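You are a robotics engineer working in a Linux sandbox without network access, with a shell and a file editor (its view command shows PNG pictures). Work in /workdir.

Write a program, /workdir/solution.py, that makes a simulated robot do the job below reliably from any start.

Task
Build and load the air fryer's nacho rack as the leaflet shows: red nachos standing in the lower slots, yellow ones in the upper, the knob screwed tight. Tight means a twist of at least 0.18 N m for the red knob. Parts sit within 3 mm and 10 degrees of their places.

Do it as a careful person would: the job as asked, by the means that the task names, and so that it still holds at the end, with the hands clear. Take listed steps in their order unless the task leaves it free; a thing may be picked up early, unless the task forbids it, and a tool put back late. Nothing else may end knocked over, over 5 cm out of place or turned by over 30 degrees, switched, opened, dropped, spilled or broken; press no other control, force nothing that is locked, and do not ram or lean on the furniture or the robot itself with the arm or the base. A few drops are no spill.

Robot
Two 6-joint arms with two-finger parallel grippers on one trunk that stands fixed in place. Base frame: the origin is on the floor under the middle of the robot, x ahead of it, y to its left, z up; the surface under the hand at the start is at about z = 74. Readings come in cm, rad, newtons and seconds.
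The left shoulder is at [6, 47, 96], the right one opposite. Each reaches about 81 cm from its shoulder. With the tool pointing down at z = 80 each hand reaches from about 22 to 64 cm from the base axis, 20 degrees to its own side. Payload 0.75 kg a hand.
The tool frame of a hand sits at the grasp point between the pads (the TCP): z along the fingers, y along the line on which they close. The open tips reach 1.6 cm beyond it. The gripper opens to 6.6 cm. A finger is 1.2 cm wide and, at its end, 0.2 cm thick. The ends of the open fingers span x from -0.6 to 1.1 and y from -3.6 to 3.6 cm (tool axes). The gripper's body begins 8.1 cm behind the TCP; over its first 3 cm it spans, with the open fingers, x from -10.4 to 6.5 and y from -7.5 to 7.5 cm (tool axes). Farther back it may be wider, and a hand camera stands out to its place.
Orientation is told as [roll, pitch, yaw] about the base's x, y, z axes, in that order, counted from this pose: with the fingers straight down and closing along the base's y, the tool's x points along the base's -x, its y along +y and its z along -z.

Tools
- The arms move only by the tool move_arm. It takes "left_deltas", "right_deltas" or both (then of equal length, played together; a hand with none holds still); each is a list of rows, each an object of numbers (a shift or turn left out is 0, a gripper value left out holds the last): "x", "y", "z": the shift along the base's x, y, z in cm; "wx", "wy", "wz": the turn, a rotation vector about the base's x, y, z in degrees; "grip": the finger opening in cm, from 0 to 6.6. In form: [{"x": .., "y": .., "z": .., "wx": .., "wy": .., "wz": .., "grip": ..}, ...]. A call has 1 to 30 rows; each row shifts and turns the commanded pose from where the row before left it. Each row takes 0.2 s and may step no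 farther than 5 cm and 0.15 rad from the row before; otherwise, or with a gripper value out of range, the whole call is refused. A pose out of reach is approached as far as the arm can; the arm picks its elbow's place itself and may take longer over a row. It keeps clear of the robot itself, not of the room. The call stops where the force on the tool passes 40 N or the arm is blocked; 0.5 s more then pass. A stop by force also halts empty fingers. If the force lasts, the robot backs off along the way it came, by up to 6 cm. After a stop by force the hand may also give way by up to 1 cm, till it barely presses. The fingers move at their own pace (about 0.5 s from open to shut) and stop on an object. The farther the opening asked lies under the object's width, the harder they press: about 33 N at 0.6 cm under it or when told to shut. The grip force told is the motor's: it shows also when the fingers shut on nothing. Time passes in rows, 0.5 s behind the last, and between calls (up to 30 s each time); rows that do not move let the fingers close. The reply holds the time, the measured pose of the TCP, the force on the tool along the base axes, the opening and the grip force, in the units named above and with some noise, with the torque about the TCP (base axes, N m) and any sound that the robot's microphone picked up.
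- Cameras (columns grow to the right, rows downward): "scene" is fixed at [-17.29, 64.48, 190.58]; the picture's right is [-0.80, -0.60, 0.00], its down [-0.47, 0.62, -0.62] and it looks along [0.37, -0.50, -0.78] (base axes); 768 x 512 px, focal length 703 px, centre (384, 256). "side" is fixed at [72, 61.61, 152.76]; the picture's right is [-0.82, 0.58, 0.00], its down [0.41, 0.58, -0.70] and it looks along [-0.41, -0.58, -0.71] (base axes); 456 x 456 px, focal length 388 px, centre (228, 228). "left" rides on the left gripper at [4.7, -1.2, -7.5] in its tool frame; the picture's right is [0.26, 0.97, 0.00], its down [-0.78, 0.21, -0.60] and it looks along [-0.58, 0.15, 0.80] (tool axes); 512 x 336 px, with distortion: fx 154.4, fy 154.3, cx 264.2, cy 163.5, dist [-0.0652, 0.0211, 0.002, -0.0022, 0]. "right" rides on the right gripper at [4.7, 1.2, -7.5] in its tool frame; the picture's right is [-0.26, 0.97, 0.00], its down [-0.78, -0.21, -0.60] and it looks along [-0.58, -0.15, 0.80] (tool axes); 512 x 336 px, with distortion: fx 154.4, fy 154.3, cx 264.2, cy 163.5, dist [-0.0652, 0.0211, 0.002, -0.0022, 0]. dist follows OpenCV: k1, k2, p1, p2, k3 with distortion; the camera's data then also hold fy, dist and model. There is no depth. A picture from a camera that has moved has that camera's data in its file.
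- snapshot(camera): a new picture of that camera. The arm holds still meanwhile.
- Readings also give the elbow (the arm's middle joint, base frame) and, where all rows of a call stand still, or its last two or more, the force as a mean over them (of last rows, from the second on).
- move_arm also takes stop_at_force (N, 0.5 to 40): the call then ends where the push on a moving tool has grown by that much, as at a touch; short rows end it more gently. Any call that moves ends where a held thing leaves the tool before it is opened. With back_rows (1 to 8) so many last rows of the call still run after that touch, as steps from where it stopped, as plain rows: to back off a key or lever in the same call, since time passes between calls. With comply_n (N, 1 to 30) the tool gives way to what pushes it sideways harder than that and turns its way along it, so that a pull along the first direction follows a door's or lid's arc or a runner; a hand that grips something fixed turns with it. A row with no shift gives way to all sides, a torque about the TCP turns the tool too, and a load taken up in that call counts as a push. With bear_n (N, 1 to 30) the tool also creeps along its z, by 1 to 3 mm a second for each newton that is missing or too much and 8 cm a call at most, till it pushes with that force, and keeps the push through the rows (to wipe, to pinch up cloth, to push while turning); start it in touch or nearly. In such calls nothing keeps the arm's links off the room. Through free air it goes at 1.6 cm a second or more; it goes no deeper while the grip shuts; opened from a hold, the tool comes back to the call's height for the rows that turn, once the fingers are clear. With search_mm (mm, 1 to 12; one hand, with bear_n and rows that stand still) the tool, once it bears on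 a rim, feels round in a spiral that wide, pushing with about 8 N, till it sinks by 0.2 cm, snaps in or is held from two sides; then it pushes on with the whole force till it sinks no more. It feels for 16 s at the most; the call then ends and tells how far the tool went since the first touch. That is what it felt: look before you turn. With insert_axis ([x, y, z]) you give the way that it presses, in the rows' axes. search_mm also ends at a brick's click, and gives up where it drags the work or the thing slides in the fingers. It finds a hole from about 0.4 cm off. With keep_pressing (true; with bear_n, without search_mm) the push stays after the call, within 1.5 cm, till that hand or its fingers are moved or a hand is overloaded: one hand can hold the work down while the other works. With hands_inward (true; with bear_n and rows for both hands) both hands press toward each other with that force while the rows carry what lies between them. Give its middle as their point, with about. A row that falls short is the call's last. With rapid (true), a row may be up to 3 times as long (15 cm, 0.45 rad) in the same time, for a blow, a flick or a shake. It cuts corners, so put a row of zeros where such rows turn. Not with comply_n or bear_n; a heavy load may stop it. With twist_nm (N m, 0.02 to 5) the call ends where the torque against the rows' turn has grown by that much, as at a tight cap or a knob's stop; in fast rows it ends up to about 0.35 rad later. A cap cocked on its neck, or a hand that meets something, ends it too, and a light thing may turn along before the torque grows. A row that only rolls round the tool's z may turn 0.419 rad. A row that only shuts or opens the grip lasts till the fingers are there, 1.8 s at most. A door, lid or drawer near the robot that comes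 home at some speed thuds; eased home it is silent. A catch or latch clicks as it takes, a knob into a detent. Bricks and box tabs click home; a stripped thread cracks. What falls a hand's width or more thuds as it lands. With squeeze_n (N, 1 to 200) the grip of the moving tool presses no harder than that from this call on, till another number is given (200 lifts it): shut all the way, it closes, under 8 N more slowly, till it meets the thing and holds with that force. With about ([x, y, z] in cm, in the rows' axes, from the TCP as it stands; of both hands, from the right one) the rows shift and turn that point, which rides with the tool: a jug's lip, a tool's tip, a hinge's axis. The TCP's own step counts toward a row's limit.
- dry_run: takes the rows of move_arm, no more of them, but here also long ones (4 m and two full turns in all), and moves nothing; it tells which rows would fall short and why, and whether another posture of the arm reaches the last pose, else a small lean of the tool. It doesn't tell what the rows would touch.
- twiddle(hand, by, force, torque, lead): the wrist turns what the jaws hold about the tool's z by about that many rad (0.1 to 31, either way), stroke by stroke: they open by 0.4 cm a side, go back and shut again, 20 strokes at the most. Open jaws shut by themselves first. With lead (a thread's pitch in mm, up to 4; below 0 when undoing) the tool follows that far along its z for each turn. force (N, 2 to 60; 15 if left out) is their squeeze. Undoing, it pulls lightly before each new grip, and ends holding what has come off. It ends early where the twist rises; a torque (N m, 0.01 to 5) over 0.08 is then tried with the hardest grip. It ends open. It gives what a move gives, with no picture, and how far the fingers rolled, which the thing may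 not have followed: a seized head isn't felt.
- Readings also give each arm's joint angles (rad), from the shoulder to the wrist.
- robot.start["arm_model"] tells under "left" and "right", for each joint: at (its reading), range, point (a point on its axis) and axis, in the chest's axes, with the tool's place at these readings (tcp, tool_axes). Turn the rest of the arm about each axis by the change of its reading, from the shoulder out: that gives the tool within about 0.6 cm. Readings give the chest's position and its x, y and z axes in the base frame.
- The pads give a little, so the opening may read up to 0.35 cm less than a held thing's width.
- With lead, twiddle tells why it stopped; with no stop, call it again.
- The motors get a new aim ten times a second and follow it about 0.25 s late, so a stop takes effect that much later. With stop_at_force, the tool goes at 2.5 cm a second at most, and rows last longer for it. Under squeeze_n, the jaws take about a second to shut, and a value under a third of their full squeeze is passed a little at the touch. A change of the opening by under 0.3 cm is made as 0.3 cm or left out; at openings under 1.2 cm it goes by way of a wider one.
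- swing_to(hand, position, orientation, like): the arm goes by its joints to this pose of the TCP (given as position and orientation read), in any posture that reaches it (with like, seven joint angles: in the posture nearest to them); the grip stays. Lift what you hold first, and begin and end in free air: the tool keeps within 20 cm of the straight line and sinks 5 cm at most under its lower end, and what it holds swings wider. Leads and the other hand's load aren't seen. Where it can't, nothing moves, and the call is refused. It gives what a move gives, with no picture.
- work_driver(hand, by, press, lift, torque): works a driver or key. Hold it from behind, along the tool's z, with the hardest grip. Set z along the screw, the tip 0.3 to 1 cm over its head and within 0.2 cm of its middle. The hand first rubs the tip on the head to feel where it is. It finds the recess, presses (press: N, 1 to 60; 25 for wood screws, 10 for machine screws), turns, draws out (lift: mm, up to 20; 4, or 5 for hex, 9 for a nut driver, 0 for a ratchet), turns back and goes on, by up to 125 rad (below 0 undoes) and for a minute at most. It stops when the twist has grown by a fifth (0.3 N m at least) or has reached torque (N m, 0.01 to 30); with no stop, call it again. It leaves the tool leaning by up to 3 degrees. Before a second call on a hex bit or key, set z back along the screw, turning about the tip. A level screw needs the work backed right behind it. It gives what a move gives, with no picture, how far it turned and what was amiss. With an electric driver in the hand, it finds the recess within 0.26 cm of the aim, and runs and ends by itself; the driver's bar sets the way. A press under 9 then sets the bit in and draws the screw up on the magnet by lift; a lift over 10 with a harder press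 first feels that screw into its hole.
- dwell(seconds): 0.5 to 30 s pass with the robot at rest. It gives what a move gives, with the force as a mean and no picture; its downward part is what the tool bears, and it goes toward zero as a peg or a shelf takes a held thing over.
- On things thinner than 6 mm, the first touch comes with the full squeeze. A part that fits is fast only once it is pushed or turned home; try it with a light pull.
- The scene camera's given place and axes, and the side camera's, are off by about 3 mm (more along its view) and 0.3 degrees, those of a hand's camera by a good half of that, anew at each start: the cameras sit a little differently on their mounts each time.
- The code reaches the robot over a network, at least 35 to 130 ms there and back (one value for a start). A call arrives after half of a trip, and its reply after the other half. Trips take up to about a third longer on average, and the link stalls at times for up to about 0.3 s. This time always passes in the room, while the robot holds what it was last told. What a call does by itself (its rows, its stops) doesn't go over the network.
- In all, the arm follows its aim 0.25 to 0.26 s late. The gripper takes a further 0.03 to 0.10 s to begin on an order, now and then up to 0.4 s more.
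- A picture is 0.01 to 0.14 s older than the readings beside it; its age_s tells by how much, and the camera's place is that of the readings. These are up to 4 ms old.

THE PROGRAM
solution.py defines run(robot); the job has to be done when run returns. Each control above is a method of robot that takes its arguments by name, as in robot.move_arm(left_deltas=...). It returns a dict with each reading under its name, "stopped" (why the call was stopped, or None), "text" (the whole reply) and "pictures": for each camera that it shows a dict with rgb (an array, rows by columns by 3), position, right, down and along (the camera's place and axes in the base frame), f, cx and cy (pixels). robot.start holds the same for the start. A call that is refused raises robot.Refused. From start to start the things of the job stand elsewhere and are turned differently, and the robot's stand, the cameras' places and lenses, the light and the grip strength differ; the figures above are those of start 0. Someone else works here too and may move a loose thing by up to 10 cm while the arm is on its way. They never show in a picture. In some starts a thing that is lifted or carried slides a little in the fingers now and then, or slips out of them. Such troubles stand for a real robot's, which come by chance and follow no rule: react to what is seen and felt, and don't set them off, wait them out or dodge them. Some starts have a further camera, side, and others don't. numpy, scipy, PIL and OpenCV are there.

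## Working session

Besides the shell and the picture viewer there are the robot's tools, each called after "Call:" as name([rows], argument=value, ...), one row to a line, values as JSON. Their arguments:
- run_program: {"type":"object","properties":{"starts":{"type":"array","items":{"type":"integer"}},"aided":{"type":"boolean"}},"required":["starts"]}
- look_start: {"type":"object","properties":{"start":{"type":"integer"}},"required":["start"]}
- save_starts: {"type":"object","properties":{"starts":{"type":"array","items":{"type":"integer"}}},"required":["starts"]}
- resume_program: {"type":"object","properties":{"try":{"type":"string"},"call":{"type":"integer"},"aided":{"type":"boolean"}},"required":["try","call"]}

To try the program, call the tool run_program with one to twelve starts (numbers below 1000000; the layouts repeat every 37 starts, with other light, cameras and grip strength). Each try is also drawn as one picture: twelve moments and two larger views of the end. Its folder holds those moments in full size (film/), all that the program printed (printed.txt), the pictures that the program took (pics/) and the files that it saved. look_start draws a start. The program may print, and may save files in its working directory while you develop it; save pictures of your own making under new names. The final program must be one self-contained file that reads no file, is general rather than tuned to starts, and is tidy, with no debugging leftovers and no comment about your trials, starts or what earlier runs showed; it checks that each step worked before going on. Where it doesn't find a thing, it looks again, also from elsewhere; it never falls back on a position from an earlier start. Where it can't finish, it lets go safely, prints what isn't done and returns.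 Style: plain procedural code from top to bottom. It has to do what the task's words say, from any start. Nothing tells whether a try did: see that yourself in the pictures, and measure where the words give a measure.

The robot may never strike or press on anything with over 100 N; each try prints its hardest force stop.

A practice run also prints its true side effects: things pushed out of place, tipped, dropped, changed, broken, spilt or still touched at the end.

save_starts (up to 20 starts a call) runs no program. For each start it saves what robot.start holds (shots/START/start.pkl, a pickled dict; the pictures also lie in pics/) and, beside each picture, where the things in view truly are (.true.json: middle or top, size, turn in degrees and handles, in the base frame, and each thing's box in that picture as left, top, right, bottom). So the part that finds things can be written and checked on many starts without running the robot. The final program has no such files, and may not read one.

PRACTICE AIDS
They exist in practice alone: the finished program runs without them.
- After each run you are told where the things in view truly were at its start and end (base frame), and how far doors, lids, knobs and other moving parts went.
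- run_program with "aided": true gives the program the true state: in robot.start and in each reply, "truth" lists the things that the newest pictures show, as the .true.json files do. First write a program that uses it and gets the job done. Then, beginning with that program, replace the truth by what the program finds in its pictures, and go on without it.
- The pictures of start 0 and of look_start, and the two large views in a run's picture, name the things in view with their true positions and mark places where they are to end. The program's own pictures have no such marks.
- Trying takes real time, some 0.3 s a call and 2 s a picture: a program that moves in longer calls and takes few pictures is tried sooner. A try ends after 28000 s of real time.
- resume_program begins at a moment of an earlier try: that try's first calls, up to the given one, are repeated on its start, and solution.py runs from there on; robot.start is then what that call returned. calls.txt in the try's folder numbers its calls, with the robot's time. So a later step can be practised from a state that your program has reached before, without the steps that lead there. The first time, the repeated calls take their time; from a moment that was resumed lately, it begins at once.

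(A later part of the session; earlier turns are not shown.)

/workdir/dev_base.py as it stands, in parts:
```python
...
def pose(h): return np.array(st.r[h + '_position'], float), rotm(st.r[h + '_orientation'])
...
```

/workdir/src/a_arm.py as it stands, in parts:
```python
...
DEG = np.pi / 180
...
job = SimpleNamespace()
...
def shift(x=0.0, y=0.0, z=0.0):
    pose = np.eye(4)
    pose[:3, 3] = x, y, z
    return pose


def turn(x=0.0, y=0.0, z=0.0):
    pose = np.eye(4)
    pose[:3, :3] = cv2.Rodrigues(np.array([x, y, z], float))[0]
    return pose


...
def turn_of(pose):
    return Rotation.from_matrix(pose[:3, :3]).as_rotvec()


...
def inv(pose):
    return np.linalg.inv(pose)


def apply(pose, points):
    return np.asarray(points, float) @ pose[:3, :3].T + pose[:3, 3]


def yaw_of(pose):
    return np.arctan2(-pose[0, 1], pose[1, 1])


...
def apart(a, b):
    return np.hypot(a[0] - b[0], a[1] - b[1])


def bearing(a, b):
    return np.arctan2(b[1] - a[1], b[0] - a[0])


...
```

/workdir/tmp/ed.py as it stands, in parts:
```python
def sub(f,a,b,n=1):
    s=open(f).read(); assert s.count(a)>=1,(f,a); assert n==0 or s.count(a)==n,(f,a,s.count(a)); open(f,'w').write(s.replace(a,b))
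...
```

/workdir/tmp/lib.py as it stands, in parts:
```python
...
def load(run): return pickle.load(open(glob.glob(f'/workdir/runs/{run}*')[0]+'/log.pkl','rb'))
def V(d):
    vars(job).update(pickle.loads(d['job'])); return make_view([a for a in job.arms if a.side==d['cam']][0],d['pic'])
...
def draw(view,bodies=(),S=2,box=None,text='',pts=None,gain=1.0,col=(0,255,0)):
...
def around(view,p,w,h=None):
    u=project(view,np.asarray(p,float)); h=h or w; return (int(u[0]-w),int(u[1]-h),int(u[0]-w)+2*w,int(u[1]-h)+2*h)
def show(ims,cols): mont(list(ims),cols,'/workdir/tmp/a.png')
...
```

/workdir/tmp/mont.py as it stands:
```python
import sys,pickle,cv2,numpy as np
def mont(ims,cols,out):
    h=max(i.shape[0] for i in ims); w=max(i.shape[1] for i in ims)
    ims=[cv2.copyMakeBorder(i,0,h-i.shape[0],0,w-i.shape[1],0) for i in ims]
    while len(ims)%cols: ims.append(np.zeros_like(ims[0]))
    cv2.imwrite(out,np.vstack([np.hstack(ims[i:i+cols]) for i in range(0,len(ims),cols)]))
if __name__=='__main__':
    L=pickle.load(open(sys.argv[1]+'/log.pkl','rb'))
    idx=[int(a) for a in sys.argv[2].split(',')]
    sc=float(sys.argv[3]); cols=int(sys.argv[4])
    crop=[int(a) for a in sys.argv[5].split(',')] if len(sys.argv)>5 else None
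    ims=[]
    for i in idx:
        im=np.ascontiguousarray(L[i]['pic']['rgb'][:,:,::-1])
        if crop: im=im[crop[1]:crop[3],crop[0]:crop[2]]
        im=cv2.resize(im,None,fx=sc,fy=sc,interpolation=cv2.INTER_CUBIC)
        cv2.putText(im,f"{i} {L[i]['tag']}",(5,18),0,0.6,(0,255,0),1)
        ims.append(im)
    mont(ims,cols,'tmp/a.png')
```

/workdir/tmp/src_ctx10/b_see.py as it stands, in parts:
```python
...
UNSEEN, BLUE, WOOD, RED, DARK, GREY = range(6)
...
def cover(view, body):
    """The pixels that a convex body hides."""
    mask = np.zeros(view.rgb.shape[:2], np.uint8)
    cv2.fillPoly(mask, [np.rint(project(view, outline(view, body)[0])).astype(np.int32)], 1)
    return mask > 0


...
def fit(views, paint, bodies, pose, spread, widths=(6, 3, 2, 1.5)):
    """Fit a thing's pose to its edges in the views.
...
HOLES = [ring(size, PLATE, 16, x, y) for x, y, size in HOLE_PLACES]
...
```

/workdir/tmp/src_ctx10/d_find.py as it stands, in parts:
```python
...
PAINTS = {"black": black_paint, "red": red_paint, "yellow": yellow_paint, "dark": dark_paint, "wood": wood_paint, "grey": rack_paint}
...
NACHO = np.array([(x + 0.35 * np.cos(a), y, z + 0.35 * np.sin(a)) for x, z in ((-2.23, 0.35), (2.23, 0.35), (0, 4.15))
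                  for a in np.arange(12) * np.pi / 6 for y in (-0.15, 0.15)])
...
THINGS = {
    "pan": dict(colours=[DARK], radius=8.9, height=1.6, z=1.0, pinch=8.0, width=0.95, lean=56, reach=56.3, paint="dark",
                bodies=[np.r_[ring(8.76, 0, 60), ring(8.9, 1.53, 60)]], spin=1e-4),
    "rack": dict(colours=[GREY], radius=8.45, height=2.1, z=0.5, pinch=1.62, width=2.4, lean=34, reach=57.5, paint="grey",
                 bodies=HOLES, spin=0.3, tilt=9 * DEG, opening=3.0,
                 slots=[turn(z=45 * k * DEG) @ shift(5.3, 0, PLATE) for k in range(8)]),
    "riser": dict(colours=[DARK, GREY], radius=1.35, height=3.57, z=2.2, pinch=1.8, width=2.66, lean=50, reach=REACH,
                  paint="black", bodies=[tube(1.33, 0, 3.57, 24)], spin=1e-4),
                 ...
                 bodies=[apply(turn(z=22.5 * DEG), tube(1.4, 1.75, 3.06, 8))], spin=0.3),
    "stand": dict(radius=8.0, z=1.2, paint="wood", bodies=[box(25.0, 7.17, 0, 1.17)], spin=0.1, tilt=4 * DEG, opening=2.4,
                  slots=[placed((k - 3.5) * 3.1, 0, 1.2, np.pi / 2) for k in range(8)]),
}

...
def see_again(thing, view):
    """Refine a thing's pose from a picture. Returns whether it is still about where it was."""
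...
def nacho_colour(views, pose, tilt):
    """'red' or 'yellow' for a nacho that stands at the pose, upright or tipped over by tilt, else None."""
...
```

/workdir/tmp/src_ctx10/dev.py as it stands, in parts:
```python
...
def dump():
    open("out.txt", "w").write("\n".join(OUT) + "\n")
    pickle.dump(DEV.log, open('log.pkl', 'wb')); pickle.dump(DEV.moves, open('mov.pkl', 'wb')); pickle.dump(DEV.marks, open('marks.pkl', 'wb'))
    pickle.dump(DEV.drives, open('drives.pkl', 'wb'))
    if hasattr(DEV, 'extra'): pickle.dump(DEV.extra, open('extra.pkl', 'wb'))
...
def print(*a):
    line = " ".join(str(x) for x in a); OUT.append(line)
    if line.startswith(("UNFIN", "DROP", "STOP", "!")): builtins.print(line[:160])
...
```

```bash
cd /workdir && cat src/e_hand.py
```

```text
# ---------------------------------------------------------------- gripping and carrying

PINCH = 1.0
DECK_FRONT, DECK_TOP = 17.8, 84.0
HOUSING = np.r_[[(x, y, -8.1) for x in np.linspace(-10.4, 6.5, 12) for y in np.linspace(-7.5, 7.5, 9)],
                [(x, y, z) for x, z in ((6.5, -6.2), (5.2, -6.6), (4.0, -7.0)) for y in (-3, -1.5, 0, 1.5, 3)]]


def pinch_at(point, yaw, lean):
    """The tool's pose that has the point between the fingers' ends."""
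    return tool_at(point, yaw, lean) @ shift(z=-PINCH)


def comfortable(arm, pose, reach=REACH):
    q = inverse(arm, pose)
    return reaches(arm, pose, reach) and 0.33 < q[4] < 2.1 and abs(q[3]) < 1.85 and abs(q[5]) < 2.9


def at_cells(field, points):
    """The values that a map of the table has under the points."""
    cells = np.rint((points - job.floor.points[0, 0]) / CELL).astype(int).clip(0, len(field) - 1)
    return field[cells[..., 0], cells[..., 1]]


def awkwardness(arm, pose, opening, without):
    """What counts against a grip: a wrist turned far round, and a hand near the table or the things on it."""
    fingers = np.concatenate([(FINGER + (0, opening / 2, 0)) * (1, side, 1) for side in (-1, 1)])
    points = apply(pose, np.r_[fingers, HOUSING])
    post = (*job.pan.pose[:2, 3], 0.3 if job.top == TIP else 1.4, job.table + job.top)
    things = np.array(obstacles(without) + [post])
    beside = np.linalg.norm(points[:, None, :2] - things[:, :2], axis=2) - things[:, 2]
    foreign = at_cells(job.floor.room, points) + 0.3 * (points[:, 2] - job.table)
    deck = np.maximum(points[:, 0] - DECK_FRONT, points[:, 2] - DECK_TOP)
    clearance = min(np.maximum(beside, points[:, None, 2] - things[:, 3]).min(), foreign.min(), deck.min(),
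                    points[len(fingers):, 2].min() - job.table)
    return 2 * abs(wrap(yaw_of(pose) - bearing(arm.shoulder, pose[:3, 3]))) + 25 * max(0.0, 1.1 - clearance)


def grip_costs(arm, part, foot, lean, yaws, rise):
    """For each yaw, how awkward it is to hold the part with its foot at a place and to raise it from there."""
    poses = [pinch_at(np.add(foot, (0, 0, part.pinch)), yaw, lean) for yaw in yaws]
    without = [part, job.pan] if foot[2] > job.table + 0.5 else [part]
    return np.array([awkwardness(arm, pose, part.width + 2, without)
                     if comfortable(arm, pose, part.reach) and comfortable(arm, shift(z=rise) @ pose, part.reach)
                     else np.inf for pose in poses])


def plan_grip(arm, part, foot, rise, twist=None, step=10, most=90):
    """The cheapest way to take a part and set it down with its foot at a place: cost, grip here, grip there.

    twist, if given, is the turn that the part must get, up to quarter turns. The grips tried lie step degrees
    apart and lean by most degrees at most. The pan is best slid unturned, and its square post held by the flats.
    """
    yaws, best = yaw_of(part.pose) + np.arange(0, 360, step) * DEG, (np.inf, None, None)
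    for lean in np.arange(0, min(part.lean, most) + 1, 2) * DEG:
        if lean / DEG > best[0]:
            break
        costs = (grip_costs(arm, part, part.pose[:3, 3], lean, yaws, min(rise, 4))[:, None]
                 + grip_costs(arm, part, foot, lean, yaws + (twist or 0.0), rise) + lean / DEG)
        if twist is not None:
            costs[abs(wrap(yaws[:, None] - yaws, 90 * DEG)) > DEG] = np.inf
        if part is job.pan:
            costs += 30 * abs(wrap(yaws[:, None] - yaws)) + 25 * (part.width < 1) * np.sin(2 * (yaws - yaws[0])) ** 2
        i, j = np.unravel_index(costs.argmin(), costs.shape)
        if costs[i, j] < best[0]:
            best = (costs[i, j], pinch_at(part.pose[:3, 3] + (0, 0, part.pinch), yaws[i], lean),
                    pinch_at(np.add(foot, (0, 0, part.pinch)), yaws[j] + (twist or 0.0), lean))
    return best


def look_closely(arm, part, grasp):
    """Look at a part from just above its grip. Returns whether it is still there."""
    open_to(arm, part.width + 2)
    travel(arm, grasp @ shift(z=-3.2), rest=1)
    view = look(arm)
    if not see_again(job.tier if part is job.pan and job.tier else part, view):
        return False
    if part is job.pan and not job.tier:
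        see_post(view)
    if part.name == "rack":
        square_up(view, part)
    return True


def close_in(arm, grasp, width, force=FIRM):
    """Go down to a grip from just above it, and shut the fingers. Returns whether they hold a thing of that width."""
    glide(arm, shift(z=1.1) @ grasp, speed=8.0)
    lower(arm, grasp, 0.6)
    if shut_on(arm, width, force):
        if VERBOSE: print('  took', arm.opening, err(arm, grasp)) #DEV
        return True
    print('MISSED', DEV.n, width, arm.opening, err(arm, grasp)) #DEV
    let_go(arm, width)
    return False


def in_fingers(arm, pose):
    """The pose, in the tool's frame, of a thing that was at a pose and has been gripped about its middle."""
    held = inv(where(arm)) @ pose
    held[1, 3] = 0.0
    return held


def take_part(arm, part, grasp, force=FIRM):
    """Grip a part that the hand is above. Returns its pose in the hand, or None."""
    grasp = shift(*part.pose[:3, 3] + (0, 0, part.pinch) - apply(grasp, (0, 0, PINCH))) @ grasp
    return in_fingers(arm, part.pose) if close_in(arm, grasp, part.width, force) else None


def let_go(arm, width):
    """Open the fingers and draw them back."""
    open_to(arm, min(max(width, arm.opening) + 1.2, WIDE))
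    glide(arm, shift(z=2) @ where(arm) @ shift(z=-2.0), speed=10.0, rest=1)


def in_hand(arm, part, held):
    """Look at a held part, since it may have slid in the fingers."""
    view = look(arm)
    seen, merit = refit(part, view, view.tool @ held, (0.3, 0.3, 0.3, 0.05, 0.05, part.spin / 3))
    if VERBOSE: print('  in hand', six(inv(view.tool @ held) @ seen)) #DEV
    return held if merit < 0.45 else inv(view.tool) @ seen


def whole(part):
    """The bodies of a part, with the knob's shank that hides under its head while it stands."""
    return part.bodies + [tube(1.0, 0, 1.75, 16)] * (part is job.knob)


def on_table(part, pose):
    """The shift up or down that brings a part's lowest point onto the table."""
    return shift(z=job.table - apply(pose, np.vstack(whole(part) + [np.zeros(3)]))[:, 2].min())


def set_down(arm, part, held, *ends):
    """Put a held part on the table, at the first of the tool's poses that it gets down to, and let go."""
    for end in ends:
        travel(arm, shift(z=2.0) @ end, speed=12.0, rest=1)
        held = in_hand(arm, part, held)
        if lower(arm, shift(z=-0.1) @ on_table(part, end @ held) @ end, 0.5) < 1.4:
            break
    ease(arm)
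    pose = where(arm) @ held
    part.pose = placed(*pose[:2, 3], job.table, yaw_of(pose))
    let_go(arm, part.width)


def carry(arm, part, spot):
    """Move a small part to a free spot on the table."""
    for _ in range(4):
        locate(arm, part)
        cost, grasp, end = plan_grip(arm, part, spot, 5.0)
        need(cost < np.inf, "the %s is out of reach" % part.name)
        print('carry', part.name, arm.side, round(cost, 1), six(grasp @ DOWN), six(end @ DOWN)) #DEV
        held = take_part(arm, part, grasp) if look_closely(arm, part, grasp) else None
        if held is None:
            continue
        with suppress(Dropped):
            set_down(arm, part, held, end, where(arm))
        recover(arm, part)
        if apart(part.pose[:3, 3], spot) < 3:
            return
    raise Unfinished("the %s could not be moved" % part.name)


# ---------------------------------------------------------------- fallen parts

def see_posture(arm, part, middle):
    """Look at a spot from two sides. Returns the pose of the part that stands or lies there, or None."""
    views, fits = [], []
    for aside in (-50, 50):
        travel(arm, vantage(arm, middle, 17, bearing(arm.shoulder, middle) + aside * DEG, 25 * DEG), rest=1)
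        views.append(look(arm))
    paint, tilts = (wood_paint, (0, 80, 180)) if part is job.knob else (black_paint, (0, 90))
    for tilt in tilts:
        for yaw in np.arange(0, 360 if tilt % 180 else 45, 22.5):
            pose = placed(*middle, yaw * DEG) @ turn(y=tilt * DEG) @ shift(z=-part.height / 2)
            spread = abs(pose[:3, :3].T) @ np.array([(1, 0.08), (1, 0.08), (0.1, 0.3)])
            fits.append(fit(views, paint, whole(part), on_table(part, pose) @ pose, spread.T.ravel(), (10, 6, 3, 2, 1.5)))
    pose, _, count = max(fits, key=lambda found: found[2])
    print('posture', DEV.n, [(round(np.arccos(f[0][2, 2]) / DEG), f[2]) for f in fits], apply(pose, (0, 0, part.height / 2)), [(t['centre'], t['tilt']) for t in truth(part.name)]) #DEV
    return pose if count > 32 else None


def find_fallen(arm, part):
    """Look for a small part round its last place, in whichever posture it may rest."""
    last, gaps = part.pose[:3, 3], np.minimum(free_cells(0, [part])[1] + 1, job.floor.edge)
    for distance, within in ((22, 12), (36, 25), (None, 45)):
        if distance is None:
            views = look_over(arm, last)
        else:
            travel(arm, vantage(arm, last, distance), rest=1)
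            views = [look(arm)]
        places = find_discs(views, part.colours + [GREY], part.radius, job.table + 1.5, last, within)
        for middle in [middle for middle in places if at_cells(gaps, middle) > 0.3][:3]:
            pose = see_posture(arm, part, middle)
            if pose is not None:
                return pose
    raise Unfinished("the %s fell and was not found" % part.name)


def plan_tumble(arm, part, spot):
    """The best way to take a fallen part and set it down at a spot, turned toward upright: cost, grip here, grip there."""
    belly, best = apply(part.pose, (0, 0, part.height - 0.9)), (np.inf, None, None)
    belly[2] = max(belly[2], job.table + 1.2)
    for yaw, lean in product(yaw_of(part.pose) + np.arange(0, 360, 45) * DEG, np.arange(-45, 51, 5) * DEG):
        grasp = pinch_at(belly, yaw, lean)
        if abs(grasp[:3, 1] @ part.pose[:3, 2]) > 0.3 or not comfortable(arm, grasp):
            continue
        for side, over in product((-90, 90), (-90, -75, 0, 75, 90)):
            end = pinch_at(spot, bearing(arm.shoulder, spot) + side * DEG, lean + over * DEG)
            rest = end @ inv(grasp) @ part.pose
            end = on_table(part, rest) @ end
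            cost = sum(awkwardness(arm, pose, part.width + 2, [part]) + 5 * (1 + pose[2, 2]) for pose in (grasp, end))
            cost += 0.5 * np.arccos(np.clip(rest[2, 2], -1, 1)) / DEG
            if cost < best[0] and comfortable(arm, end):
                best = cost, grasp, end
    return best


def recover(arm, part):
    """Find a part that has left the hand; stand a small one up again if it has fallen over."""
    open_to(arm, part.width + 2)
    for _ in range(7):
        if job.busy is arm and apart(part.pose[:3, 3], where(arm)[:3, 3]) > 5:
            part.pose = shift(*where(arm)[:2, 3], job.table)
        if part.radius > 2:
            return
        part.pose = find_fallen(arm, part)
        if part.pose[2, 2] > 0.9:
            part.pose = placed(*part.pose[:2, 3], job.table, yaw_of(part.pose))
            return
        if nearer_arm(part.pose) is not arm:
            arm = nearer_arm(part.pose)
            continue
        cost, grasp, end = plan_tumble(arm, part, side_spot(arm, part, [job.pan.pose[:3, 3]]))
        need(cost < np.inf, "the %s fell out of reach" % part.name)
        print('tumble', DEV.n, round(cost, 1), six(grasp @ DOWN), six(end @ DOWN)) #DEV
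        open_to(arm, part.width + 2)
        travel(arm, grasp @ shift(z=-3.2), rest=1)
        if close_in(arm, grasp, part.width):
            with suppress(Dropped):
                set_down(arm, part, in_fingers(arm, part.pose), end, where(arm))
    raise Unfinished("the %s could not be stood up again" % part.name)


# ---------------------------------------------------------------- making room

def free_cells(radius, without):
    """The table's cells, and at each the gap that a disc there leaves to the other things."""
    points = job.floor.points
    gaps = [apart(points.T, thing).T - thing[2] for thing in obstacles(without)]
    return points, np.min(gaps + [job.floor.room, points[..., 0] - DECK_FRONT], 0) - radius


def small_parts():
    return [part for part in job.loose if part.radius < 2]


def pan_route(main, most):
    """Straight legs along which the pan slides to within a distance of the main arm, and as near the other as may be."""
    points, gaps = free_cells(job.pan.radius, [job.pan] + small_parts())
    gaps = np.minimum(gaps, job.floor.edge - 5.7)
    cost = 0.3 * np.maximum(11 - job.floor.edge, 0) + 1.4 * np.maximum(8.5 - job.floor.edge, 0)
    cost += 0.6 * np.maximum(3 - gaps, 0)
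    for arm in job.arms:
        distance = apart(points.T, arm.shoulder).T
        for limit, weight in ((most, 3), (most + 1, 6)) if arm is main else ((57, 1), (67, 3)):
            cost += weight * np.maximum(distance - limit, 0)
    for part in small_parts():
        cost += 1.5 * (apart(points.T, part.pose[:3, 3]).T < 12)
    route, ends = [job.pan.pose[:3, 3]], points[gaps > 0.8]
    for _ in range(3):
        ways = route[-1] + (ends - route[-1]) * np.linspace(0, 1, 30)[:, None, None]
        open_way = at_cells(gaps, ways).min(0) >= min(0.8, at_cells(gaps, route[-1]) - 0.2)
        gains = np.where(open_way, at_cells(cost, route[-1]) - at_cells(cost, ends), 0) - 0.02 * apart(ends.T, route[-1])
        if len(ends) == 0 or gains.max() < 2.5:
            break
        route.append(ends[gains.argmax()])
    return route


def side_spot(arm, part, way):
    """A free place for a small part, well within the arm's reach and away from the pan's way."""
    points, gaps = free_cells(part.radius, [part])
    distance = apart(points.T, arm.shoulder).T
    cost = (4 * np.maximum(4 - gaps, 0) + 40 * np.maximum(3.5 - job.floor.edge, 0) + 0.4 * np.maximum(9 - job.floor.edge, 0)
            + 2 * np.maximum(distance - 53, 0) + 2 * np.maximum(28 - distance, 0) + 0.1 * apart(points.T, part.pose[:3, 3]).T
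            + 2 * np.maximum(17 - np.min([apart(points.T, point).T for point in way], 0), 0))
    for other in job.arms:
        cost += 100 * (side_of(other) * apply(inv(other.stand.pose), points)[..., 1] > -7)
    return points[np.unravel_index(cost.argmin(), cost.shape)]


def nearer_arm(pose):
    return min(job.arms, key=lambda arm: apart(arm.shoulder, pose[:3, 3]))


def slide_pan(spot):
    """Slide the pan straight to a spot, by its post or the hub of the upper rack: it is too heavy to lift."""
    arm = min(job.arms, key=lambda arm: plan_grip(arm, job.pan, spot, 0.0)[0])
    expected = job.pan.pose[:3, 3]
    locate(arm, job.pan)
    cost, grasp, end = plan_grip(arm, job.pan, spot, 0.0)
    need(cost < np.inf, "the pan is out of reach")
    if apart(expected, job.pan.pose[:3, 3]) > 2 or not look_closely(arm, job.pan, grasp):
        return
    held = take_part(arm, job.pan, grasp)
    if held is not None:
        print('slide', arm.side, six(grasp @ DOWN), six(end @ DOWN)) #DEV
        with suppress(Dropped):
            glide(arm, shift(z=where(arm)[2, 3] - end[2, 3]) @ end, speed=4.0, rest=1)
        if VERBOSE: print('  slid', err(arm, end), arm.force, arm.opening) #DEV
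        pose = where(arm) @ held
        pose = placed(*pose[:2, 3], job.table, yaw_of(pose))
        if job.tier:
            job.tier.pose = pose @ inv(job.pan.pose) @ job.tier.pose
        job.pan.pose = pose
        let_go(arm, job.pan.width)
        locate(arm, job.pan)


def bring_pan(main, most=54.5):
    """Move the pan to where the arms reach it, and the small parts out of its way.

    Under the upper rack, nachos that a jolt tips over cannot be righted: with it on, the pan moves only if it must.
    """
    for _ in range(12):
        if job.tier and job.tier.foot > BOSS and apart(main.shoulder, job.pan.pose[:3, 3]) < most + 2.5:
            return
        route = pan_route(main, most)
        print('pan route', np.array(route)[:, :2].round(1).tolist(), np.array([apart(a.shoulder, route[-1]) for a in job.arms]), main.side) #DEV
        if len(route) == 1:
            return
        way = np.concatenate([np.linspace(a, b, 12) for a, b in zip(route, route[1:])])
        for part in small_parts():
            if apart(way[2:].T, part.pose[:3, 3]).min() < 11.5:
                arm = nearer_arm(part.pose)
                carry(arm, part, side_spot(arm, part, way))
        slide_pan(route[1])
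```

```bash
cd /workdir && cat src/f_stack.py; cat tmp/lib.py tmp/e100.py tmp/res.py tmp/ed.py
```

```text
# ---------------------------------------------------------------- stacking on the post

def find_post(arm, by_touch):
    """Find how the square post is turned: as the rack on it, or by touch.

    The jaws come closest when they lie flat on two of the post's sides.
    """
    pan, felt, turns = job.pan, [], np.arange(90) * DEG
    locate(arm, pan)
    for _ in range(12):
        grasp = plan_grip(arm, pan, pan.pose[:3, 3], 0.0, step=90)[1]
        need(grasp is not None, "the pan is out of reach")
        if not felt:
            seen = look_closely(arm, pan, grasp)
            if seen and not by_touch:
                pan.pose = placed(*pan.pose[:3, 3], yaw_of(job.tier.pose))
                return
            if not seen or take_part(arm, pan, grasp) is None:
                locate(arm, pan)
                continue
        else:
            glide(arm, grasp)
            if not shut_on(arm, pan.width):
                felt = []
                let_go(arm, pan.width)
                continue
        felt = felt[-1:] + [(yaw_of(where(arm)), arm.opening)]
        print('feel', round(felt[-1][0] / DEG), arm.opening) #DEV
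        middle = apply(where(arm) @ in_fingers(arm, shift(z=pan.pinch) @ pan.pose), (0, 0, 0))
        open_to(arm, pan.width + 2)
        if felt[-1][1] < 0.83:
            pan.pose = placed(*middle[:2], pan.pose[2, 3], felt[-1][0])
            glide(arm, shift(z=4) @ where(arm))
            if look_closely(arm, pan, grasp):
                return
            felt = []
            continue
        misfit = sum(weight * (0.8 * (abs(np.cos(turns - yaw)) + abs(np.sin(turns - yaw))) - 0.05 - width) ** 2
                     for weight, (yaw, width) in zip((3, 1), felt[::-1]))
        pan.pose = placed(*middle[:2], pan.pose[2, 3], turns[misfit.argmin()])
    raise Unfinished("the pan's post was not found")


def sink(arm, goal, step, slack=0.55):
    """Lower the tool to the goal; where the held part rests on an edge, stir it till it goes on."""
    left = lower(arm, goal, step)
    for radius in (0.12, 0.2, 0.3, 0.4):
        if left < slack:
            break
        print('wiggle', DEV.n, radius, err(arm, goal), arm.force) #DEV
        wiggle(arm, radius, 0.4 * radius)
        if where(arm)[2, 3] - goal[2, 3] < left - 0.15:
            left = lower(arm, goal, step)
    ease(arm)
    return left < slack


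def slide_on(arm, seated, seat):
    """Lower a held part over the post till the tool is at its seated pose. Returns whether it got there."""
    stages = (TIP + 0.15, 0.5), (SHOULDER + 0.15, 0.4), (SHOULDER - 1.0, 0.3), (seat, 0.9)
    return all(sink(arm, shift(z=height - seat) @ seated, step) for height, step in stages)


def try_on_post(arm, part, seat):
    """Take a part and slide it down the post, till its foot is at the given height. Returns whether it got there."""
    locate(arm, part)
    foot, rise = job.pan.pose[:3, 3] + (0, 0, seat), TIP + 1.5 - seat
    grasp = plan_grip(arm, part, foot, rise)[1]
    need(grasp is not None, "the %s is out of reach" % part.name)
    if not look_closely(arm, part, grasp):
        return False
    twist = yaw_of(job.pan.pose) - yaw_of(part.pose) if part.name == "rack" else None
    cost, grasp, end = plan_grip(arm, part, foot, rise, twist)
    print('put', part.name, arm.side, round(cost, 1), six(grasp @ DOWN), six(end @ DOWN)) #DEV
    held = take_part(arm, part, grasp)
    if held is None:
        return False
    grasp = where(arm)
    travel(arm, shift(z=rise) @ end, rest=1, speed=14.0)
    held = in_hand(arm, part, held)
    yaw = yaw_of(where(arm) @ held)
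    if twist is not None:
        yaw += wrap(yaw_of(job.pan.pose) - yaw, 90 * DEG)
    if slide_on(arm, placed(*foot, yaw) @ inv(held), seat):
        part.pose = placed(*foot, yaw)
        let_go(arm, part.width)
        return True
    glide(arm, shift(z=rise) @ end, speed=5.0)
    set_down(arm, part, held, grasp)
    recover(arm, part)
    return False


def put_on_post(arm, part):
    """Put a rack or the riser on the post, on top of what is there."""
    seat = job.pan.height if job.tier else BOSS
    for attempt in range(5):
        if part.name == "rack":
            find_post(arm, attempt > 0 or job.tier is None)
        else:
            locate(arm, job.pan)
        try:
            if try_on_post(arm, part, seat):
                break
        except Dropped:
            recover(arm, part)
    else:
        raise Unfinished("the %s did not go on the post" % part.name)
    job.loose = [other for other in job.loose if other is not part]
    part.foot, job.pan.height = seat, seat + part.height
    if part.name == "rack":
        part.square, job.tier = job.tier and job.tier.square, part
        locate(arm, part)
        print('tier', six(part.pose)) #DEV
        need(abs(part.pose[2, 3] - job.table - seat) < 0.55, "the rack is not seated")
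    if part is job.riser:
        job.pan.pinch = SHOULDER - 0.25
    elif seat > BOSS:
        job.pan.pinch, job.pan.width = seat + part.pinch, part.width


# ---------------------------------------------------------------- the knob

THREAD, TIGHT, PRESS = 0.55, 0.26, 2.5


def set_knob(arm):
    """Take the knob and set it on the post's threaded tip. Returns its pose in the hand, or None."""
    knob, seat = job.knob, job.pan.height
    locate(arm, job.pan)
    bring_pan(arm)
    foot = job.pan.pose[:3, 3] + (0, 0, seat + THREAD)
    locate(arm, knob)
    cost, grasp, end = plan_grip(arm, knob, foot, 2.0, step=45, most=0)
    print('knob', arm.side, round(cost, 1)) #DEV
    if cost > 20:
        carry(arm, knob, side_spot(arm, knob, [foot]))
        return None
    held = take_part(arm, knob, grasp) if look_closely(arm, knob, grasp) else None
    if held is None:
        return None
    grasp = where(arm)
    travel(arm, shift(z=2.0) @ end, rest=1)
    held = in_hand(arm, knob, held)
    resting = placed(*foot, yaw_of(where(arm) @ held)) @ inv(held)
    lower(arm, shift(z=TIP + 0.15 - seat - THREAD) @ resting, 0.5)
    if sink(arm, resting, 0.25, 0.4):
        print('knob rests', err(arm, resting)) #DEV
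        knob.pose = resting @ held
        return held
    glide(arm, shift(z=2.0) @ end, speed=5.0)
    set_down(arm, knob, held, grasp)
    recover(arm, knob)
    return None


def regrip_knob(arm):
    """Grip the knob on the post anew, with the wrist turned far back. Returns its pose in the hand, or None."""
    knob = job.knob
    for _ in range(3):
        yaw = bearing(arm.shoulder, knob.pose[:3, 3]) + 125 * DEG
        grasp = pinch_at(apply(knob.pose, (0, 0, knob.pinch)), yaw + wrap(yaw_of(knob.pose) - yaw, 45 * DEG), 0)
        held = take_part(arm, knob, grasp, GENTLE) if look_closely(arm, knob, grasp) else None
        if held is not None:
            return held
        locate(arm, job.pan)
        bring_pan(arm)
        knob.pose = placed(*job.pan.pose[:2, 3], knob.pose[2, 3], yaw_of(knob.pose))
    return None


def tighten(arm, friction):
    """Turn on in small steps. Returns whether the twist has come up to TIGHT."""
    bear(arm, PRESS)
    twists = [0.0, 0.0]
    while len(twists) < 16 and np.mean(twists[-3:]) < TIGHT:
        roll(arm, 1.5 * DEG, 1, rest=3)
        twists.append(arm.twist - friction)
    print('tighten', np.array(twists[2:]), 'friction', round(friction, 2)) #DEV
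    return np.mean(twists[-3:]) >= TIGHT


def turn_knob(arm, held):
    """Screw the knob down stroke by stroke, pressing so that the pan stays. Returns whether it is tight."""
    knob, frictions, tight = job.knob, [], False
    for _ in range(20):
        squeeze(arm, FIRM)
        bear(arm, PRESS)
        roll(arm, 0.1, 1, rest=3)
        frictions.append(arm.twist)
        if roll(arm, 2.55 - arm.q[5], 30, twist_nm=0.12):
            tight = tighten(arm, max(np.median(frictions), 0.03))
        pose = where(arm) @ held
        knob.pose = placed(*pose[:2, 3], knob.pose[2, 3], yaw_of(pose))
        print('stroke', DEV.n, 'q5', round(arm.q[5], 2), six(knob.pose), 'over seat', round(knob.pose[2, 3] - job.pan.pose[2, 3] - job.pan.height, 2), round(frictions[-1], 2), arm.opening, [(t['centre'], t['yaw']) for t in truth('pan')]) #DEV
        bear(arm, 0.7)
        squeeze(arm, GENTLE)
        let_go(arm, knob.width)
        held = None if tight else regrip_knob(arm)
        if held is None:
            return tight
    let_go(arm, knob.width)
    raise Unfinished("the knob does not come tight")


def screw_knob(arm):
    """Screw the knob on the post, tight."""
    knob = job.knob
    for _ in range(6):
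        try:
            held = set_knob(arm)
            if held is None:
                continue
            job.loose = [other for other in job.loose if other is not knob]
            knob.foot, job.top = job.pan.height, job.pan.height + knob.height
            if turn_knob(arm, held):
                break
        except Dropped:
            pass
        knob.foot = 0.0
        recover(arm, knob)
    else:
        raise Unfinished("the knob did not go on the post")
    job.pan.pinch, job.pan.width = knob.foot + knob.pinch, knob.width
    view = locate(arm, job.pan)[-1]
    see_again(knob, view)
    print('knob over seat', knob.pose[2, 3] - job.pan.pose[2, 3] - knob.foot) #DEV
    need(knob.pose[2, 3] - job.pan.pose[2, 3] < knob.foot + 0.4, "the knob is tight but not down on the rack")


import sys,glob,pickle,json; sys.path.insert(0,'/workdir/tmp')
for _f in sorted(glob.glob('/workdir/src/[a-z]_*.py')): exec(compile(open(_f).read(),_f,'exec'))
from mont import mont
np.set_printoptions(precision=2,suppress=True,linewidth=160)
job.table=74.0; VERBOSE=False
def load(run): return pickle.load(open(glob.glob(f'/workdir/runs/{run}*')[0]+'/log.pkl','rb'))
def V(d):
    vars(job).update(pickle.loads(d['job'])); return make_view([a for a in job.arms if a.side==d['cam']][0],d['pic'])
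def six(p): return np.r_[p[:3, 3], turn_of(turn(z=-yaw_of(p)) @ p)[:2] / DEG, yaw_of(p) / DEG]
def draw(view,bodies=(),S=2,box=None,text='',pts=None,gain=1.0,col=(0,255,0)):
    x0,y0,x1,y1=box if box is not None else (0,0,view.rgb.shape[1],view.rgb.shape[0])
    M=np.float32([[S,0,(.5-x0)*S-.5],[0,S,(.5-y0)*S-.5]])
    im=cv2.warpAffine(np.clip(view.rgb[...,::-1]*gain,0,255).astype(np.uint8),M,(int((x1-x0)*S),int((y1-y0)*S)),flags=cv2.INTER_CUBIC)
    P=[outline(view,b,2.0)[0] for b in bodies]+([np.asarray(pts)] if pts is not None else [])
    for p in P:
        for q in (project(view,p)-(x0,y0)+.5)*S-.5:
            if abs(q).max()<5000: cv2.circle(im,(int(round(q[0])),int(round(q[1]))),1 if S>3 else 0,col,-1)
    cv2.putText(im,text,(3,12),0,.45,(0,255,255)); return im
def around(view,p,w,h=None):
    u=project(view,np.asarray(p,float)); h=h or w; return (int(u[0]-w),int(u[1]-h),int(u[0]-w)+2*w,int(u[1]-h)+2*h)
def show(ims,cols): mont(list(ims),cols,'/workdir/tmp/a.png')
def start_arms(s):
    st=pickle.load(open(f'/workdir/shots/{s}/start.pkl','rb')); job.arms=[new_arm(h,st) for h in ('left','right')]; take(st); return st
def fitdims(views,paint,make,x0,widths=(6,4,3,2,1.5,1.5)):
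    x=np.array(x0,float); ims=[np.where(v.clear,gaussian_filter(paint(v),.6),np.nan) for v in views]
    for w in widths:
        E=[find_edges(v,im,make(x),w) for v,im in zip(views,ims)]
        def res(x):
            o=[]
            for v,(P,px,n,_) in zip(views,E):
                if not len(px): continue
                best=np.full(len(px),1e9)
                for b in make(x):
                    C=project(v,outline(v,b,0.5)[0]).astype(np.float32)
                    d=np.array([cv2.pointPolygonTest(C,(float(a),float(c)),True) for a,c in px]); best=np.where(abs(d)<abs(best),d,best)
                o.append(best)
            return np.concatenate(o)
        r=least_squares(res,x,loss='cauchy',f_scale=w/4,diff_step=None,x_scale=1,jac=lambda x:np.array([(res(x+e*.01)-res(x-e*.01))/.02 for e in np.eye(len(x))]).T,max_nfev=8); x=r.x
    return x,np.median(abs(r.fun))
PAL=np.array([(0,0,0),(255,130,40),(60,140,200),(0,0,255),(70,70,70),(220,220,220)],np.uint8)
def topim(views,mid,half=50,z=75,S=2): return cv2.resize(PAL[top_view(views,mid,half,z)[1][::-1,::-1]],None,fx=S,fy=S,interpolation=0)
def experiment(robot):
    restore(robot, N0, BLOB); take(robot.start)
    arm = [a for a in job.arms if a.side == job.main.side][0]
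    locate(arm, job.pan)
    print('!', DEV.moves[-1][3]['T'][:3])
    slide_pan(job.pan.pose[:3, 3] + (2, 0, 0))
    for m in DEV.moves[-8:]: print('!', m[0], m[3]['tag'][:30], m[3]['T'][:1])
import sys,pickle,glob
m=pickle.load(open(glob.glob(f'/workdir/runs/{sys.argv[1]}*')[0]+'/marks.pkl','rb')); n,b=m[sys.argv[2]]
open('/workdir/tmp/blob.py','w').write(f'N0={n}\nBLOB={b!r}\n'); print(n,len(b),{k:v[0] for k,v in m.items()})
def sub(f,a,b,n=1):
    s=open(f).read(); assert s.count(a)>=1,(f,a); assert n==0 or s.count(a)==n,(f,a,s.count(a)); open(f,'w').write(s.replace(a,b))
def cut(f,start,end,new=''):
    s=open(f).read(); i=s.index(start); j=s.index(end,i) if end else len(s); open(f,'w').write(s[:i]+new+s[j:])
A,B,C,D,E,F,G,H=['/workdir/src/%s.py'%n for n in 'a_arm b_see c_cal d_find e_hand f_stack g_nacho h_run'.split()]
```

```bash
cd /workdir && python3 tmp/judge.py 052 | cut -c1-200; grep -n "inspect\|fix" runs/052_start32/out.txt | tail -8 | cut -c1-260; grep -n "inspect\|fix" runs/052_start16/out.txt | tail -8| cut -c1-260; du -sh runs; df -h /workdir | tail -1
```

```text
_start16 12 worst 0.60 {'r5': [0.06, 0.25, 0.0, 9.0], 'r4': [-0.05, 0.31, 0.0, 9.0], 'y2': [-0.51, 0.01, 0.3, 8.0]} 
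      810 +r6 glide<slide_pan<bring_pan<real_run 
      825 +r5 squeeze<shut_on<close_in<take_part<slide_pan<bring_pan 
      874 +r4 squeeze<shut_on<close_in<take_part<slide_pan<bring_pan 
      991 +r1 squeeze<shut_on<grip_in_slot<turn_tier<centre_tier<real_run 
      992 -r1 open_to<leave_slot<turn_tier<centre_tier<real_run<experiment 
      1013 +r2+r1 squeeze<shut_on<grip_in_slot<turn_tier<centre_tier<real_run |5| |6| 
      1308 -r6 squeeze<shut_on<grip_in_slot<take_nacho<move_nacho<fill_tier 
      1528 -r2-r1 squeeze<shut_on<grip_in_slot<centre_nacho<fill_tier<real_run |7|
_start18 12 worst 0.22 {} |5| |6| |7|
_start27 12 worst 0.18 {} |5| |6| |7|
_start28 12 worst 0.22 {} |5| |6| |7|
_start29 12 worst 0.22 {} |5| |6| |7|
_start30 12 worst 0.12 {} |5| |6| |7|
_start31 12 worst 0.18 {} |5| |6| |7|
_start32 12 worst 1.21 {'y3': [1.14, 0.08, 0.4, 11.0]} |5| |6| |7|
_start33 12 worst 0.15 {} |5| |6| |7|
_start34 12 worst 0.25 {'r2': [0.13, 0.22, 0.0, 9.0]} |5| 
      827 +r2 lower<sink<set_knob<screw_knob |6| |7|
_start35 12 worst 0.20 {} |5| |6| |7|
2_start4 12 worst 0.24 {} |5| |6| |7|
1395:inspect 1394 3 [(0.07, 0), None, (-0.01, -1), (0.01, 1), (0.02, 0), (0.11, -1), (0.03, 0), (0.14, -1)] [None, 1.14, -0.1, -0.07, 0.0, None, None, None] [-89.0, 1.0, -90.0]
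1396:fix [] [1]
1422:inspect 1413 3 [(0.09, 0), None, None, (0.02, 1), (0.06, 0), (0.09, -1), (0.05, 0), (0.14, 0)] [None, 1.21, -0.1, -0.07, 0.0, None, None, None] [-89.0, 1.0, -90.0]
1423:fix [] [1, 2]
1457:inspect 1444 3 [(0.06, 0), None, None, (0.04, 1), (0.05, 0), (0.06, -1), (0.03, 0), (0.12, -3)] [None, 1.14, 0.0, 0.0, 0.1, None, None, None] [-89.0, 1.0, -90.0]
1458:fix [] [1, 2]
1492:inspect 1475 3 [(0.05, 0), None, (0.06, 0), (0.04, 1), (0.01, 0), (0.09, -1), (0.03, 0), (0.11, -1)] [None, 1.14, 0.0, 0.0, 0.1, None, None, None] [-89.0, 1.0, -90.0]
1493:fix [] [1]
1735:inspect 1821 3 [None, (0.02, -1), (0.06, -1), (0.08, -2), (-0.11, 1), (-0.11, 0), (-0.01, 0), (0.07, 0)] [-0.4, 0.03, 0.09, None, None, None, None, 0.05] [-101.0, -101.0, -101.0]
1736:fix [] [0]
1763:inspect 1841 3 [None, (0.03, -1), (0.04, -1), (0.06, -1), (-0.12, 1), (-0.07, 0), (-0.02, 0), (0.04, 1)] [-0.51, 0.03, 0.09, None, None, None, None, 0.05] [-101.0, -101.0, -101.0]
1764:fix [] [0]
1791:inspect 1861 3 [None, (0.0, -1), (0.05, 0), (0.08, -2), (-0.12, 1), (-0.08, 0), (-0.02, 0), (0.08, 1)] [-0.51, 0.03, 0.09, None, None, None, None, 0.05] [-101.0, -101.0, -101.0]
1792:fix [] [0]
1819:inspect 1881 3 [None, (0.0, -1), (0.06, 0), (0.07, -1), (-0.14, 1), (-0.08, 0), (-0.03, 0), (0.07, 1)] [-0.51, 0.03, 0.09, None, None, None, None, 0.05] [-101.0, -101.0, -101.0]
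1820:fix [] [0]
8.8G	runs
/dev/vda        252G   11G   71G  13% /
```

```bash
cd /workdir && cat > tmp/t30.py <<'E'
# inspection views of the last inspection in a run, with wide fits
exec(open('/workdir/tmp/lib.py').read())
ims=[]
for run in sys.argv[1:]:
    L=load(run); idx=[i for i,d in enumerate(L) if d['tag'].startswith('inspect_tier')][-3:]
    views=[]
    for i in idx:
        v=V(L[i]); tier=job.tier
        if see_again(tier,v):
            ims.append(draw(v,[],3,around(v,apply(tier.pose,(0,0,2)),90,75),f'{run} {L[i]["n"]}'))
            v.pose=inv(tier.pose)@v.pose; views.append(v)
    col='yellow'
    for k,slot in enumerate(tier.slots):
        others=[o for o in tier.slots if o is not slot]
        def paint(view):
            image = PAINTS[col](view)
            for other in others: image[cover(view, apply(other, NACHO))] = np.nan
            return image
        out=[]
        for x in (0,-.6,.6,-1.2,1.2):
            p,s,c=fit(views,paint,[NACHO],slot@shift(x,0,0.25*abs(x)),(0.4,0.08,0.2,0.06,0.08,0.02),(5,3,2,1.5))
            q=inv(slot)@p; out.append(f'{q[0,3]:5.2f} {q[2,3]:5.2f} {turn_of(q)[1]/DEG:4.0f} {s:.2f} {c:3d} |')
        print(run,k,*out)
show(ims,3)
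E
python3 tmp/t30.py 052_start32 052_start16
```

```text
052_start32 0  0.03 -0.04    1 0.37  37 | -0.07  0.12    1 0.32  32 |  0.07 -0.03   -0 0.39  39 | -1.12  0.32    1 0.14  14 |  0.41  0.29   -2 0.25  26 |
052_start32 1  0.07  0.02   -0 0.14  12 | -0.53  0.17    0 0.09   8 |  1.02  0.13    1 0.38  30 | -1.11  0.32    0 0.12  10 |  1.47  0.29   -8 0.50  39 |
052_start32 2  0.05 -0.02    0 0.29  29 | -0.07  0.12    2 0.26  25 |  0.11 -0.01   -1 0.31  31 | -1.04  0.27    1 0.09   9 |  0.55  0.35   -2 0.12  13 |
052_start32 3  0.01 -0.10   -0 0.44  50 | -0.24  0.25    1 0.33  38 |  0.05 -0.02   -1 0.36  41 | -1.00  0.34    1 0.10  10 |  1.10  0.34   -1 0.10  12 |
052_start32 4  0.08 -0.12   -0 0.51  66 | -0.20  0.30    1 0.44  54 |  0.16 -0.09   -2 0.50  64 | -0.45  0.30   -1 0.23  28 |  0.44  0.28    1 0.36  47 |
052_start32 5  0.14 -0.06   -0 0.54  72 | -0.01  0.12    0 0.54  69 |  0.16 -0.03   -1 0.53  71 | -1.12  0.33    0 0.25  28 |  1.19  0.33   -0 0.22  34 |
052_start32 6  0.04 -0.05    0 0.38  49 | -0.11  0.20    1 0.29  36 |  0.03 -0.02    1 0.40  52 | -0.56  0.45    2 0.15  18 |  1.24  0.38   -0 0.06   9 |
052_start32 7  0.09  0.06   -0 0.42  50 | -0.05  0.26    0 0.32  37 |  0.12  0.08   -1 0.40  48 | -0.46  0.50    1 0.24  25 |  0.51  0.40   -1 0.14  17 |
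052_start16 0 -0.52  0.13    2 0.30  28 | -0.77  0.20    7 0.41  39 |  0.03  0.24   -3 0.19  19 | -0.79  0.24    7 0.42  40 |  0.83  0.47   -1 0.12  13 |
052_start16 1  0.08 -0.09   -0 0.54  59 | -0.08  0.00    2 0.45  50 |  0.11 -0.07   -1 0.50  56 | -0.96  0.65   -0 0.18  18 |  0.65  0.61   -0 0.24  29 |
052_start16 2  0.06 -0.03    0 0.57  73 |  0.03  0.02    0 0.57  74 |  0.07 -0.02   -0 0.56  72 | -0.99  0.34   -1 0.20  25 |  0.33  0.29    0 0.36  46 |
052_start16 3  0.06  0.01    0 0.57  81 | -0.13  0.34   -0 0.55  71 |  0.07  0.02   -0 0.60  85 | -0.78  0.31   -1 0.25  30 |  0.82  0.30   -0 0.19  30 |
052_start16 4 -0.12 -0.12    0 0.46  65 | -0.28  0.15    0 0.43  58 |  0.19  0.04    4 0.26  38 | -0.60  0.69    1 0.45  54 |  1.02  0.46    0 0.11  16 |
052_start16 5 -0.07 -0.05   -0 0.58  76 | -0.18  0.14   -0 0.56  70 | -0.05 -0.05   -1 0.61  80 | -0.41  0.52   -1 0.45  55 |  0.27  0.37   -2 0.39  52 |
052_start16 6 -0.03 -0.04    0 0.49  55 | -0.03 -0.01    0 0.49  56 | -0.02 -0.01   -0 0.50  56 | -1.12  0.26   -0 0.09  10 |  1.16  0.37   -1 0.12  14 |
052_start16 7  0.06 -0.05    0 0.60  56 |  0.06 -0.05    0 0.59  55 |  0.07 -0.05   -0 0.61  57 | -1.16  0.28   -0 0.14  13 |  0.25  0.21   -0 0.42  41 |
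```

View /workdir/tmp/a.png

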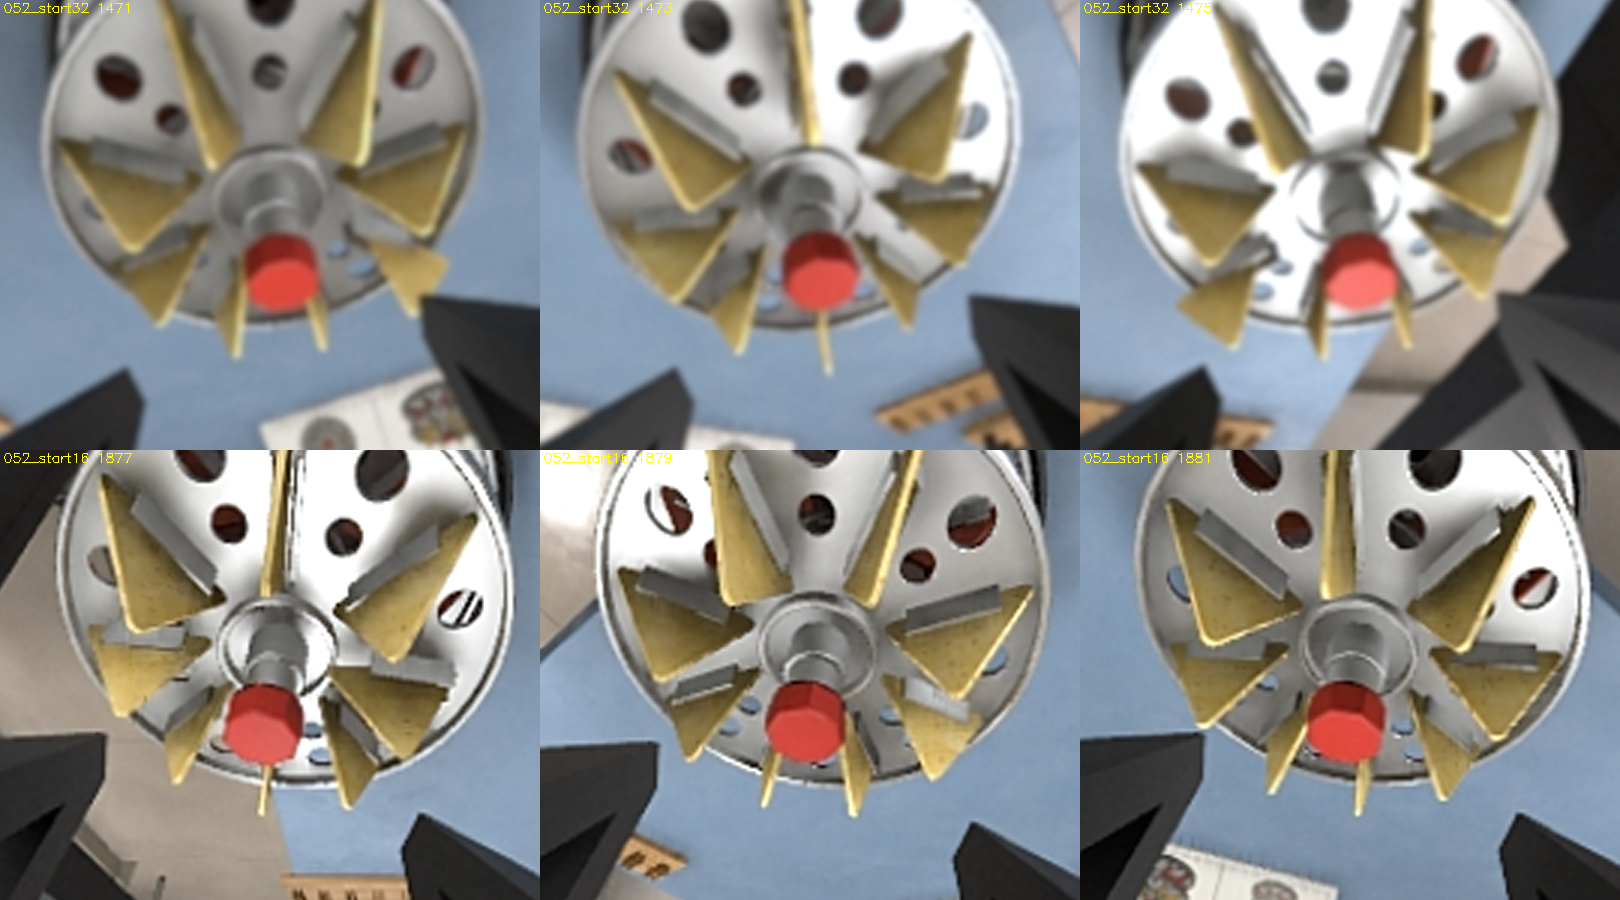

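```bash
cd /workdir && python3 - <<'E'
exec(open('tmp/ed.py').read())
sub(D,'''"rack": dict(colours=[GREY], radius=8.45, height=2.1, z=0.5, pinch=1.62, width=2.4, lean=34, reach=57.5, paint="grey",
                 bodies=HOLES, spin=0.3, tilt=9 * DEG, opening=3.0,
''','''"rack": dict(colours=[GREY], radius=8.45, height=2.1, z=0.5, pinch=1.62, width=2.4, lean=34, reach=57.5, paint="grey",
                 bodies=HOLES, spin=0.3, tilt=9 * DEG, opening=3.0,
                 strays=[shift(x, 0, 0.27) @ turn(y=-8 * DEG * np.sign(x)) for x in (-0.8, 0.8, -1.4, 1.4)],
''')
sub(D,'''spin=0.1, tilt=4 * DEG, opening=2.4,
''','''spin=0.1, tilt=4 * DEG, opening=2.4,
                  strays=[shift(x) for x in (-0.7, 0.7, -1.4, 1.4)],
''')
E
cat > tmp/t31.py <<'E'
# all inspections: counts of the plain and the stray fits, with the truth
exec(open('/workdir/tmp/lib.py').read())
from multiprocessing import Pool
def one(d):
    L=pickle.load(open(d+'/log.pkl','rb')); out=[]; i=0
    groups=[]; cur=[]
    for j,e in enumerate(L):
        if e['tag'].startswith('inspect_tier'): cur.append(j)
        elif 'inspect_tier' not in e['tag'] and cur: groups.append(cur); cur=[]
        if len(cur)==3: groups.append(cur); cur=[]
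    for g in groups:
        views=[]
        for i in g:
            v=V(L[i]); tier=job.tier
            if see_again(tier,v): v.pose=inv(tier.pose)@v.pose; views.append(v)
        if not views: continue
        T=L[g[-1]]['truth']; T=T['things'] if isinstance(T,dict) else T
        R=[t for t in T if 'rack' in t['name'] and apart(t['centre'],tier.pose[:3,3])<3]
        if not R: continue
        top=max(R,key=lambda t:t['centre'][2]); tr={}
        for t in T:
            if 'nacho' in t['name'] and apart(t['centre'],top['centre'])<9 and 0<t['centre'][2]-top['centre'][2]<3:
                tr[int(round((bearing(top['centre'],t['centre'])-yaw_of(tier.pose))/(45*DEG)))%8]=(apart(t['centre'],top['centre'])-5.3,t['centre'][2]-top['centre'][2]-1.6,t['tilt'])
        load=[nacho_colour(views,s,tier.tilt) for s in tier.slots]
        for k,slot in enumerate(tier.slots):
            if not load[k]: continue
            ims={}
            for v in views:
                im=PAINTS[load[k]](v)
                for j,o in enumerate(tier.slots):
                    if j!=k and load[j]: im[cover(v,apply(o,NACHO))]=np.nan
                ims[id(v)]=im
            F=[]
            for st in [turn(x=a*DEG) for a in (0,-9,9)]+THINGS['rack']['strays']:
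                p,s,c=fit(views,lambda v:ims[id(v)],[NACHO],slot@st,(0.4,0.08,0.03,0.04,0.02,0.02),(5,3,2,1.5)); q=inv(slot)@p
                F.append((q[0,3],q[2,3],*(turn_of(q)[:2]/DEG),s,c))
            out.append((d[-11:],L[g[-1]]['n'],k,load[k],tr.get(k),np.array(F)))
    return out
if __name__=='__main__':
    with Pool(6) as p: R=sum(p.map(one,sorted(glob.glob('/workdir/runs/05[02]_*'))),[])
    pickle.dump(R,open('/workdir/tmp/insp.pkl','wb')); print(len(R))
E
nproc; time OMP_NUM_THREADS=1 python3 tmp/t31.py
```

```text
2
1246
real	2m35.392s
user	4m54.731s
sys	0m2.022s
```

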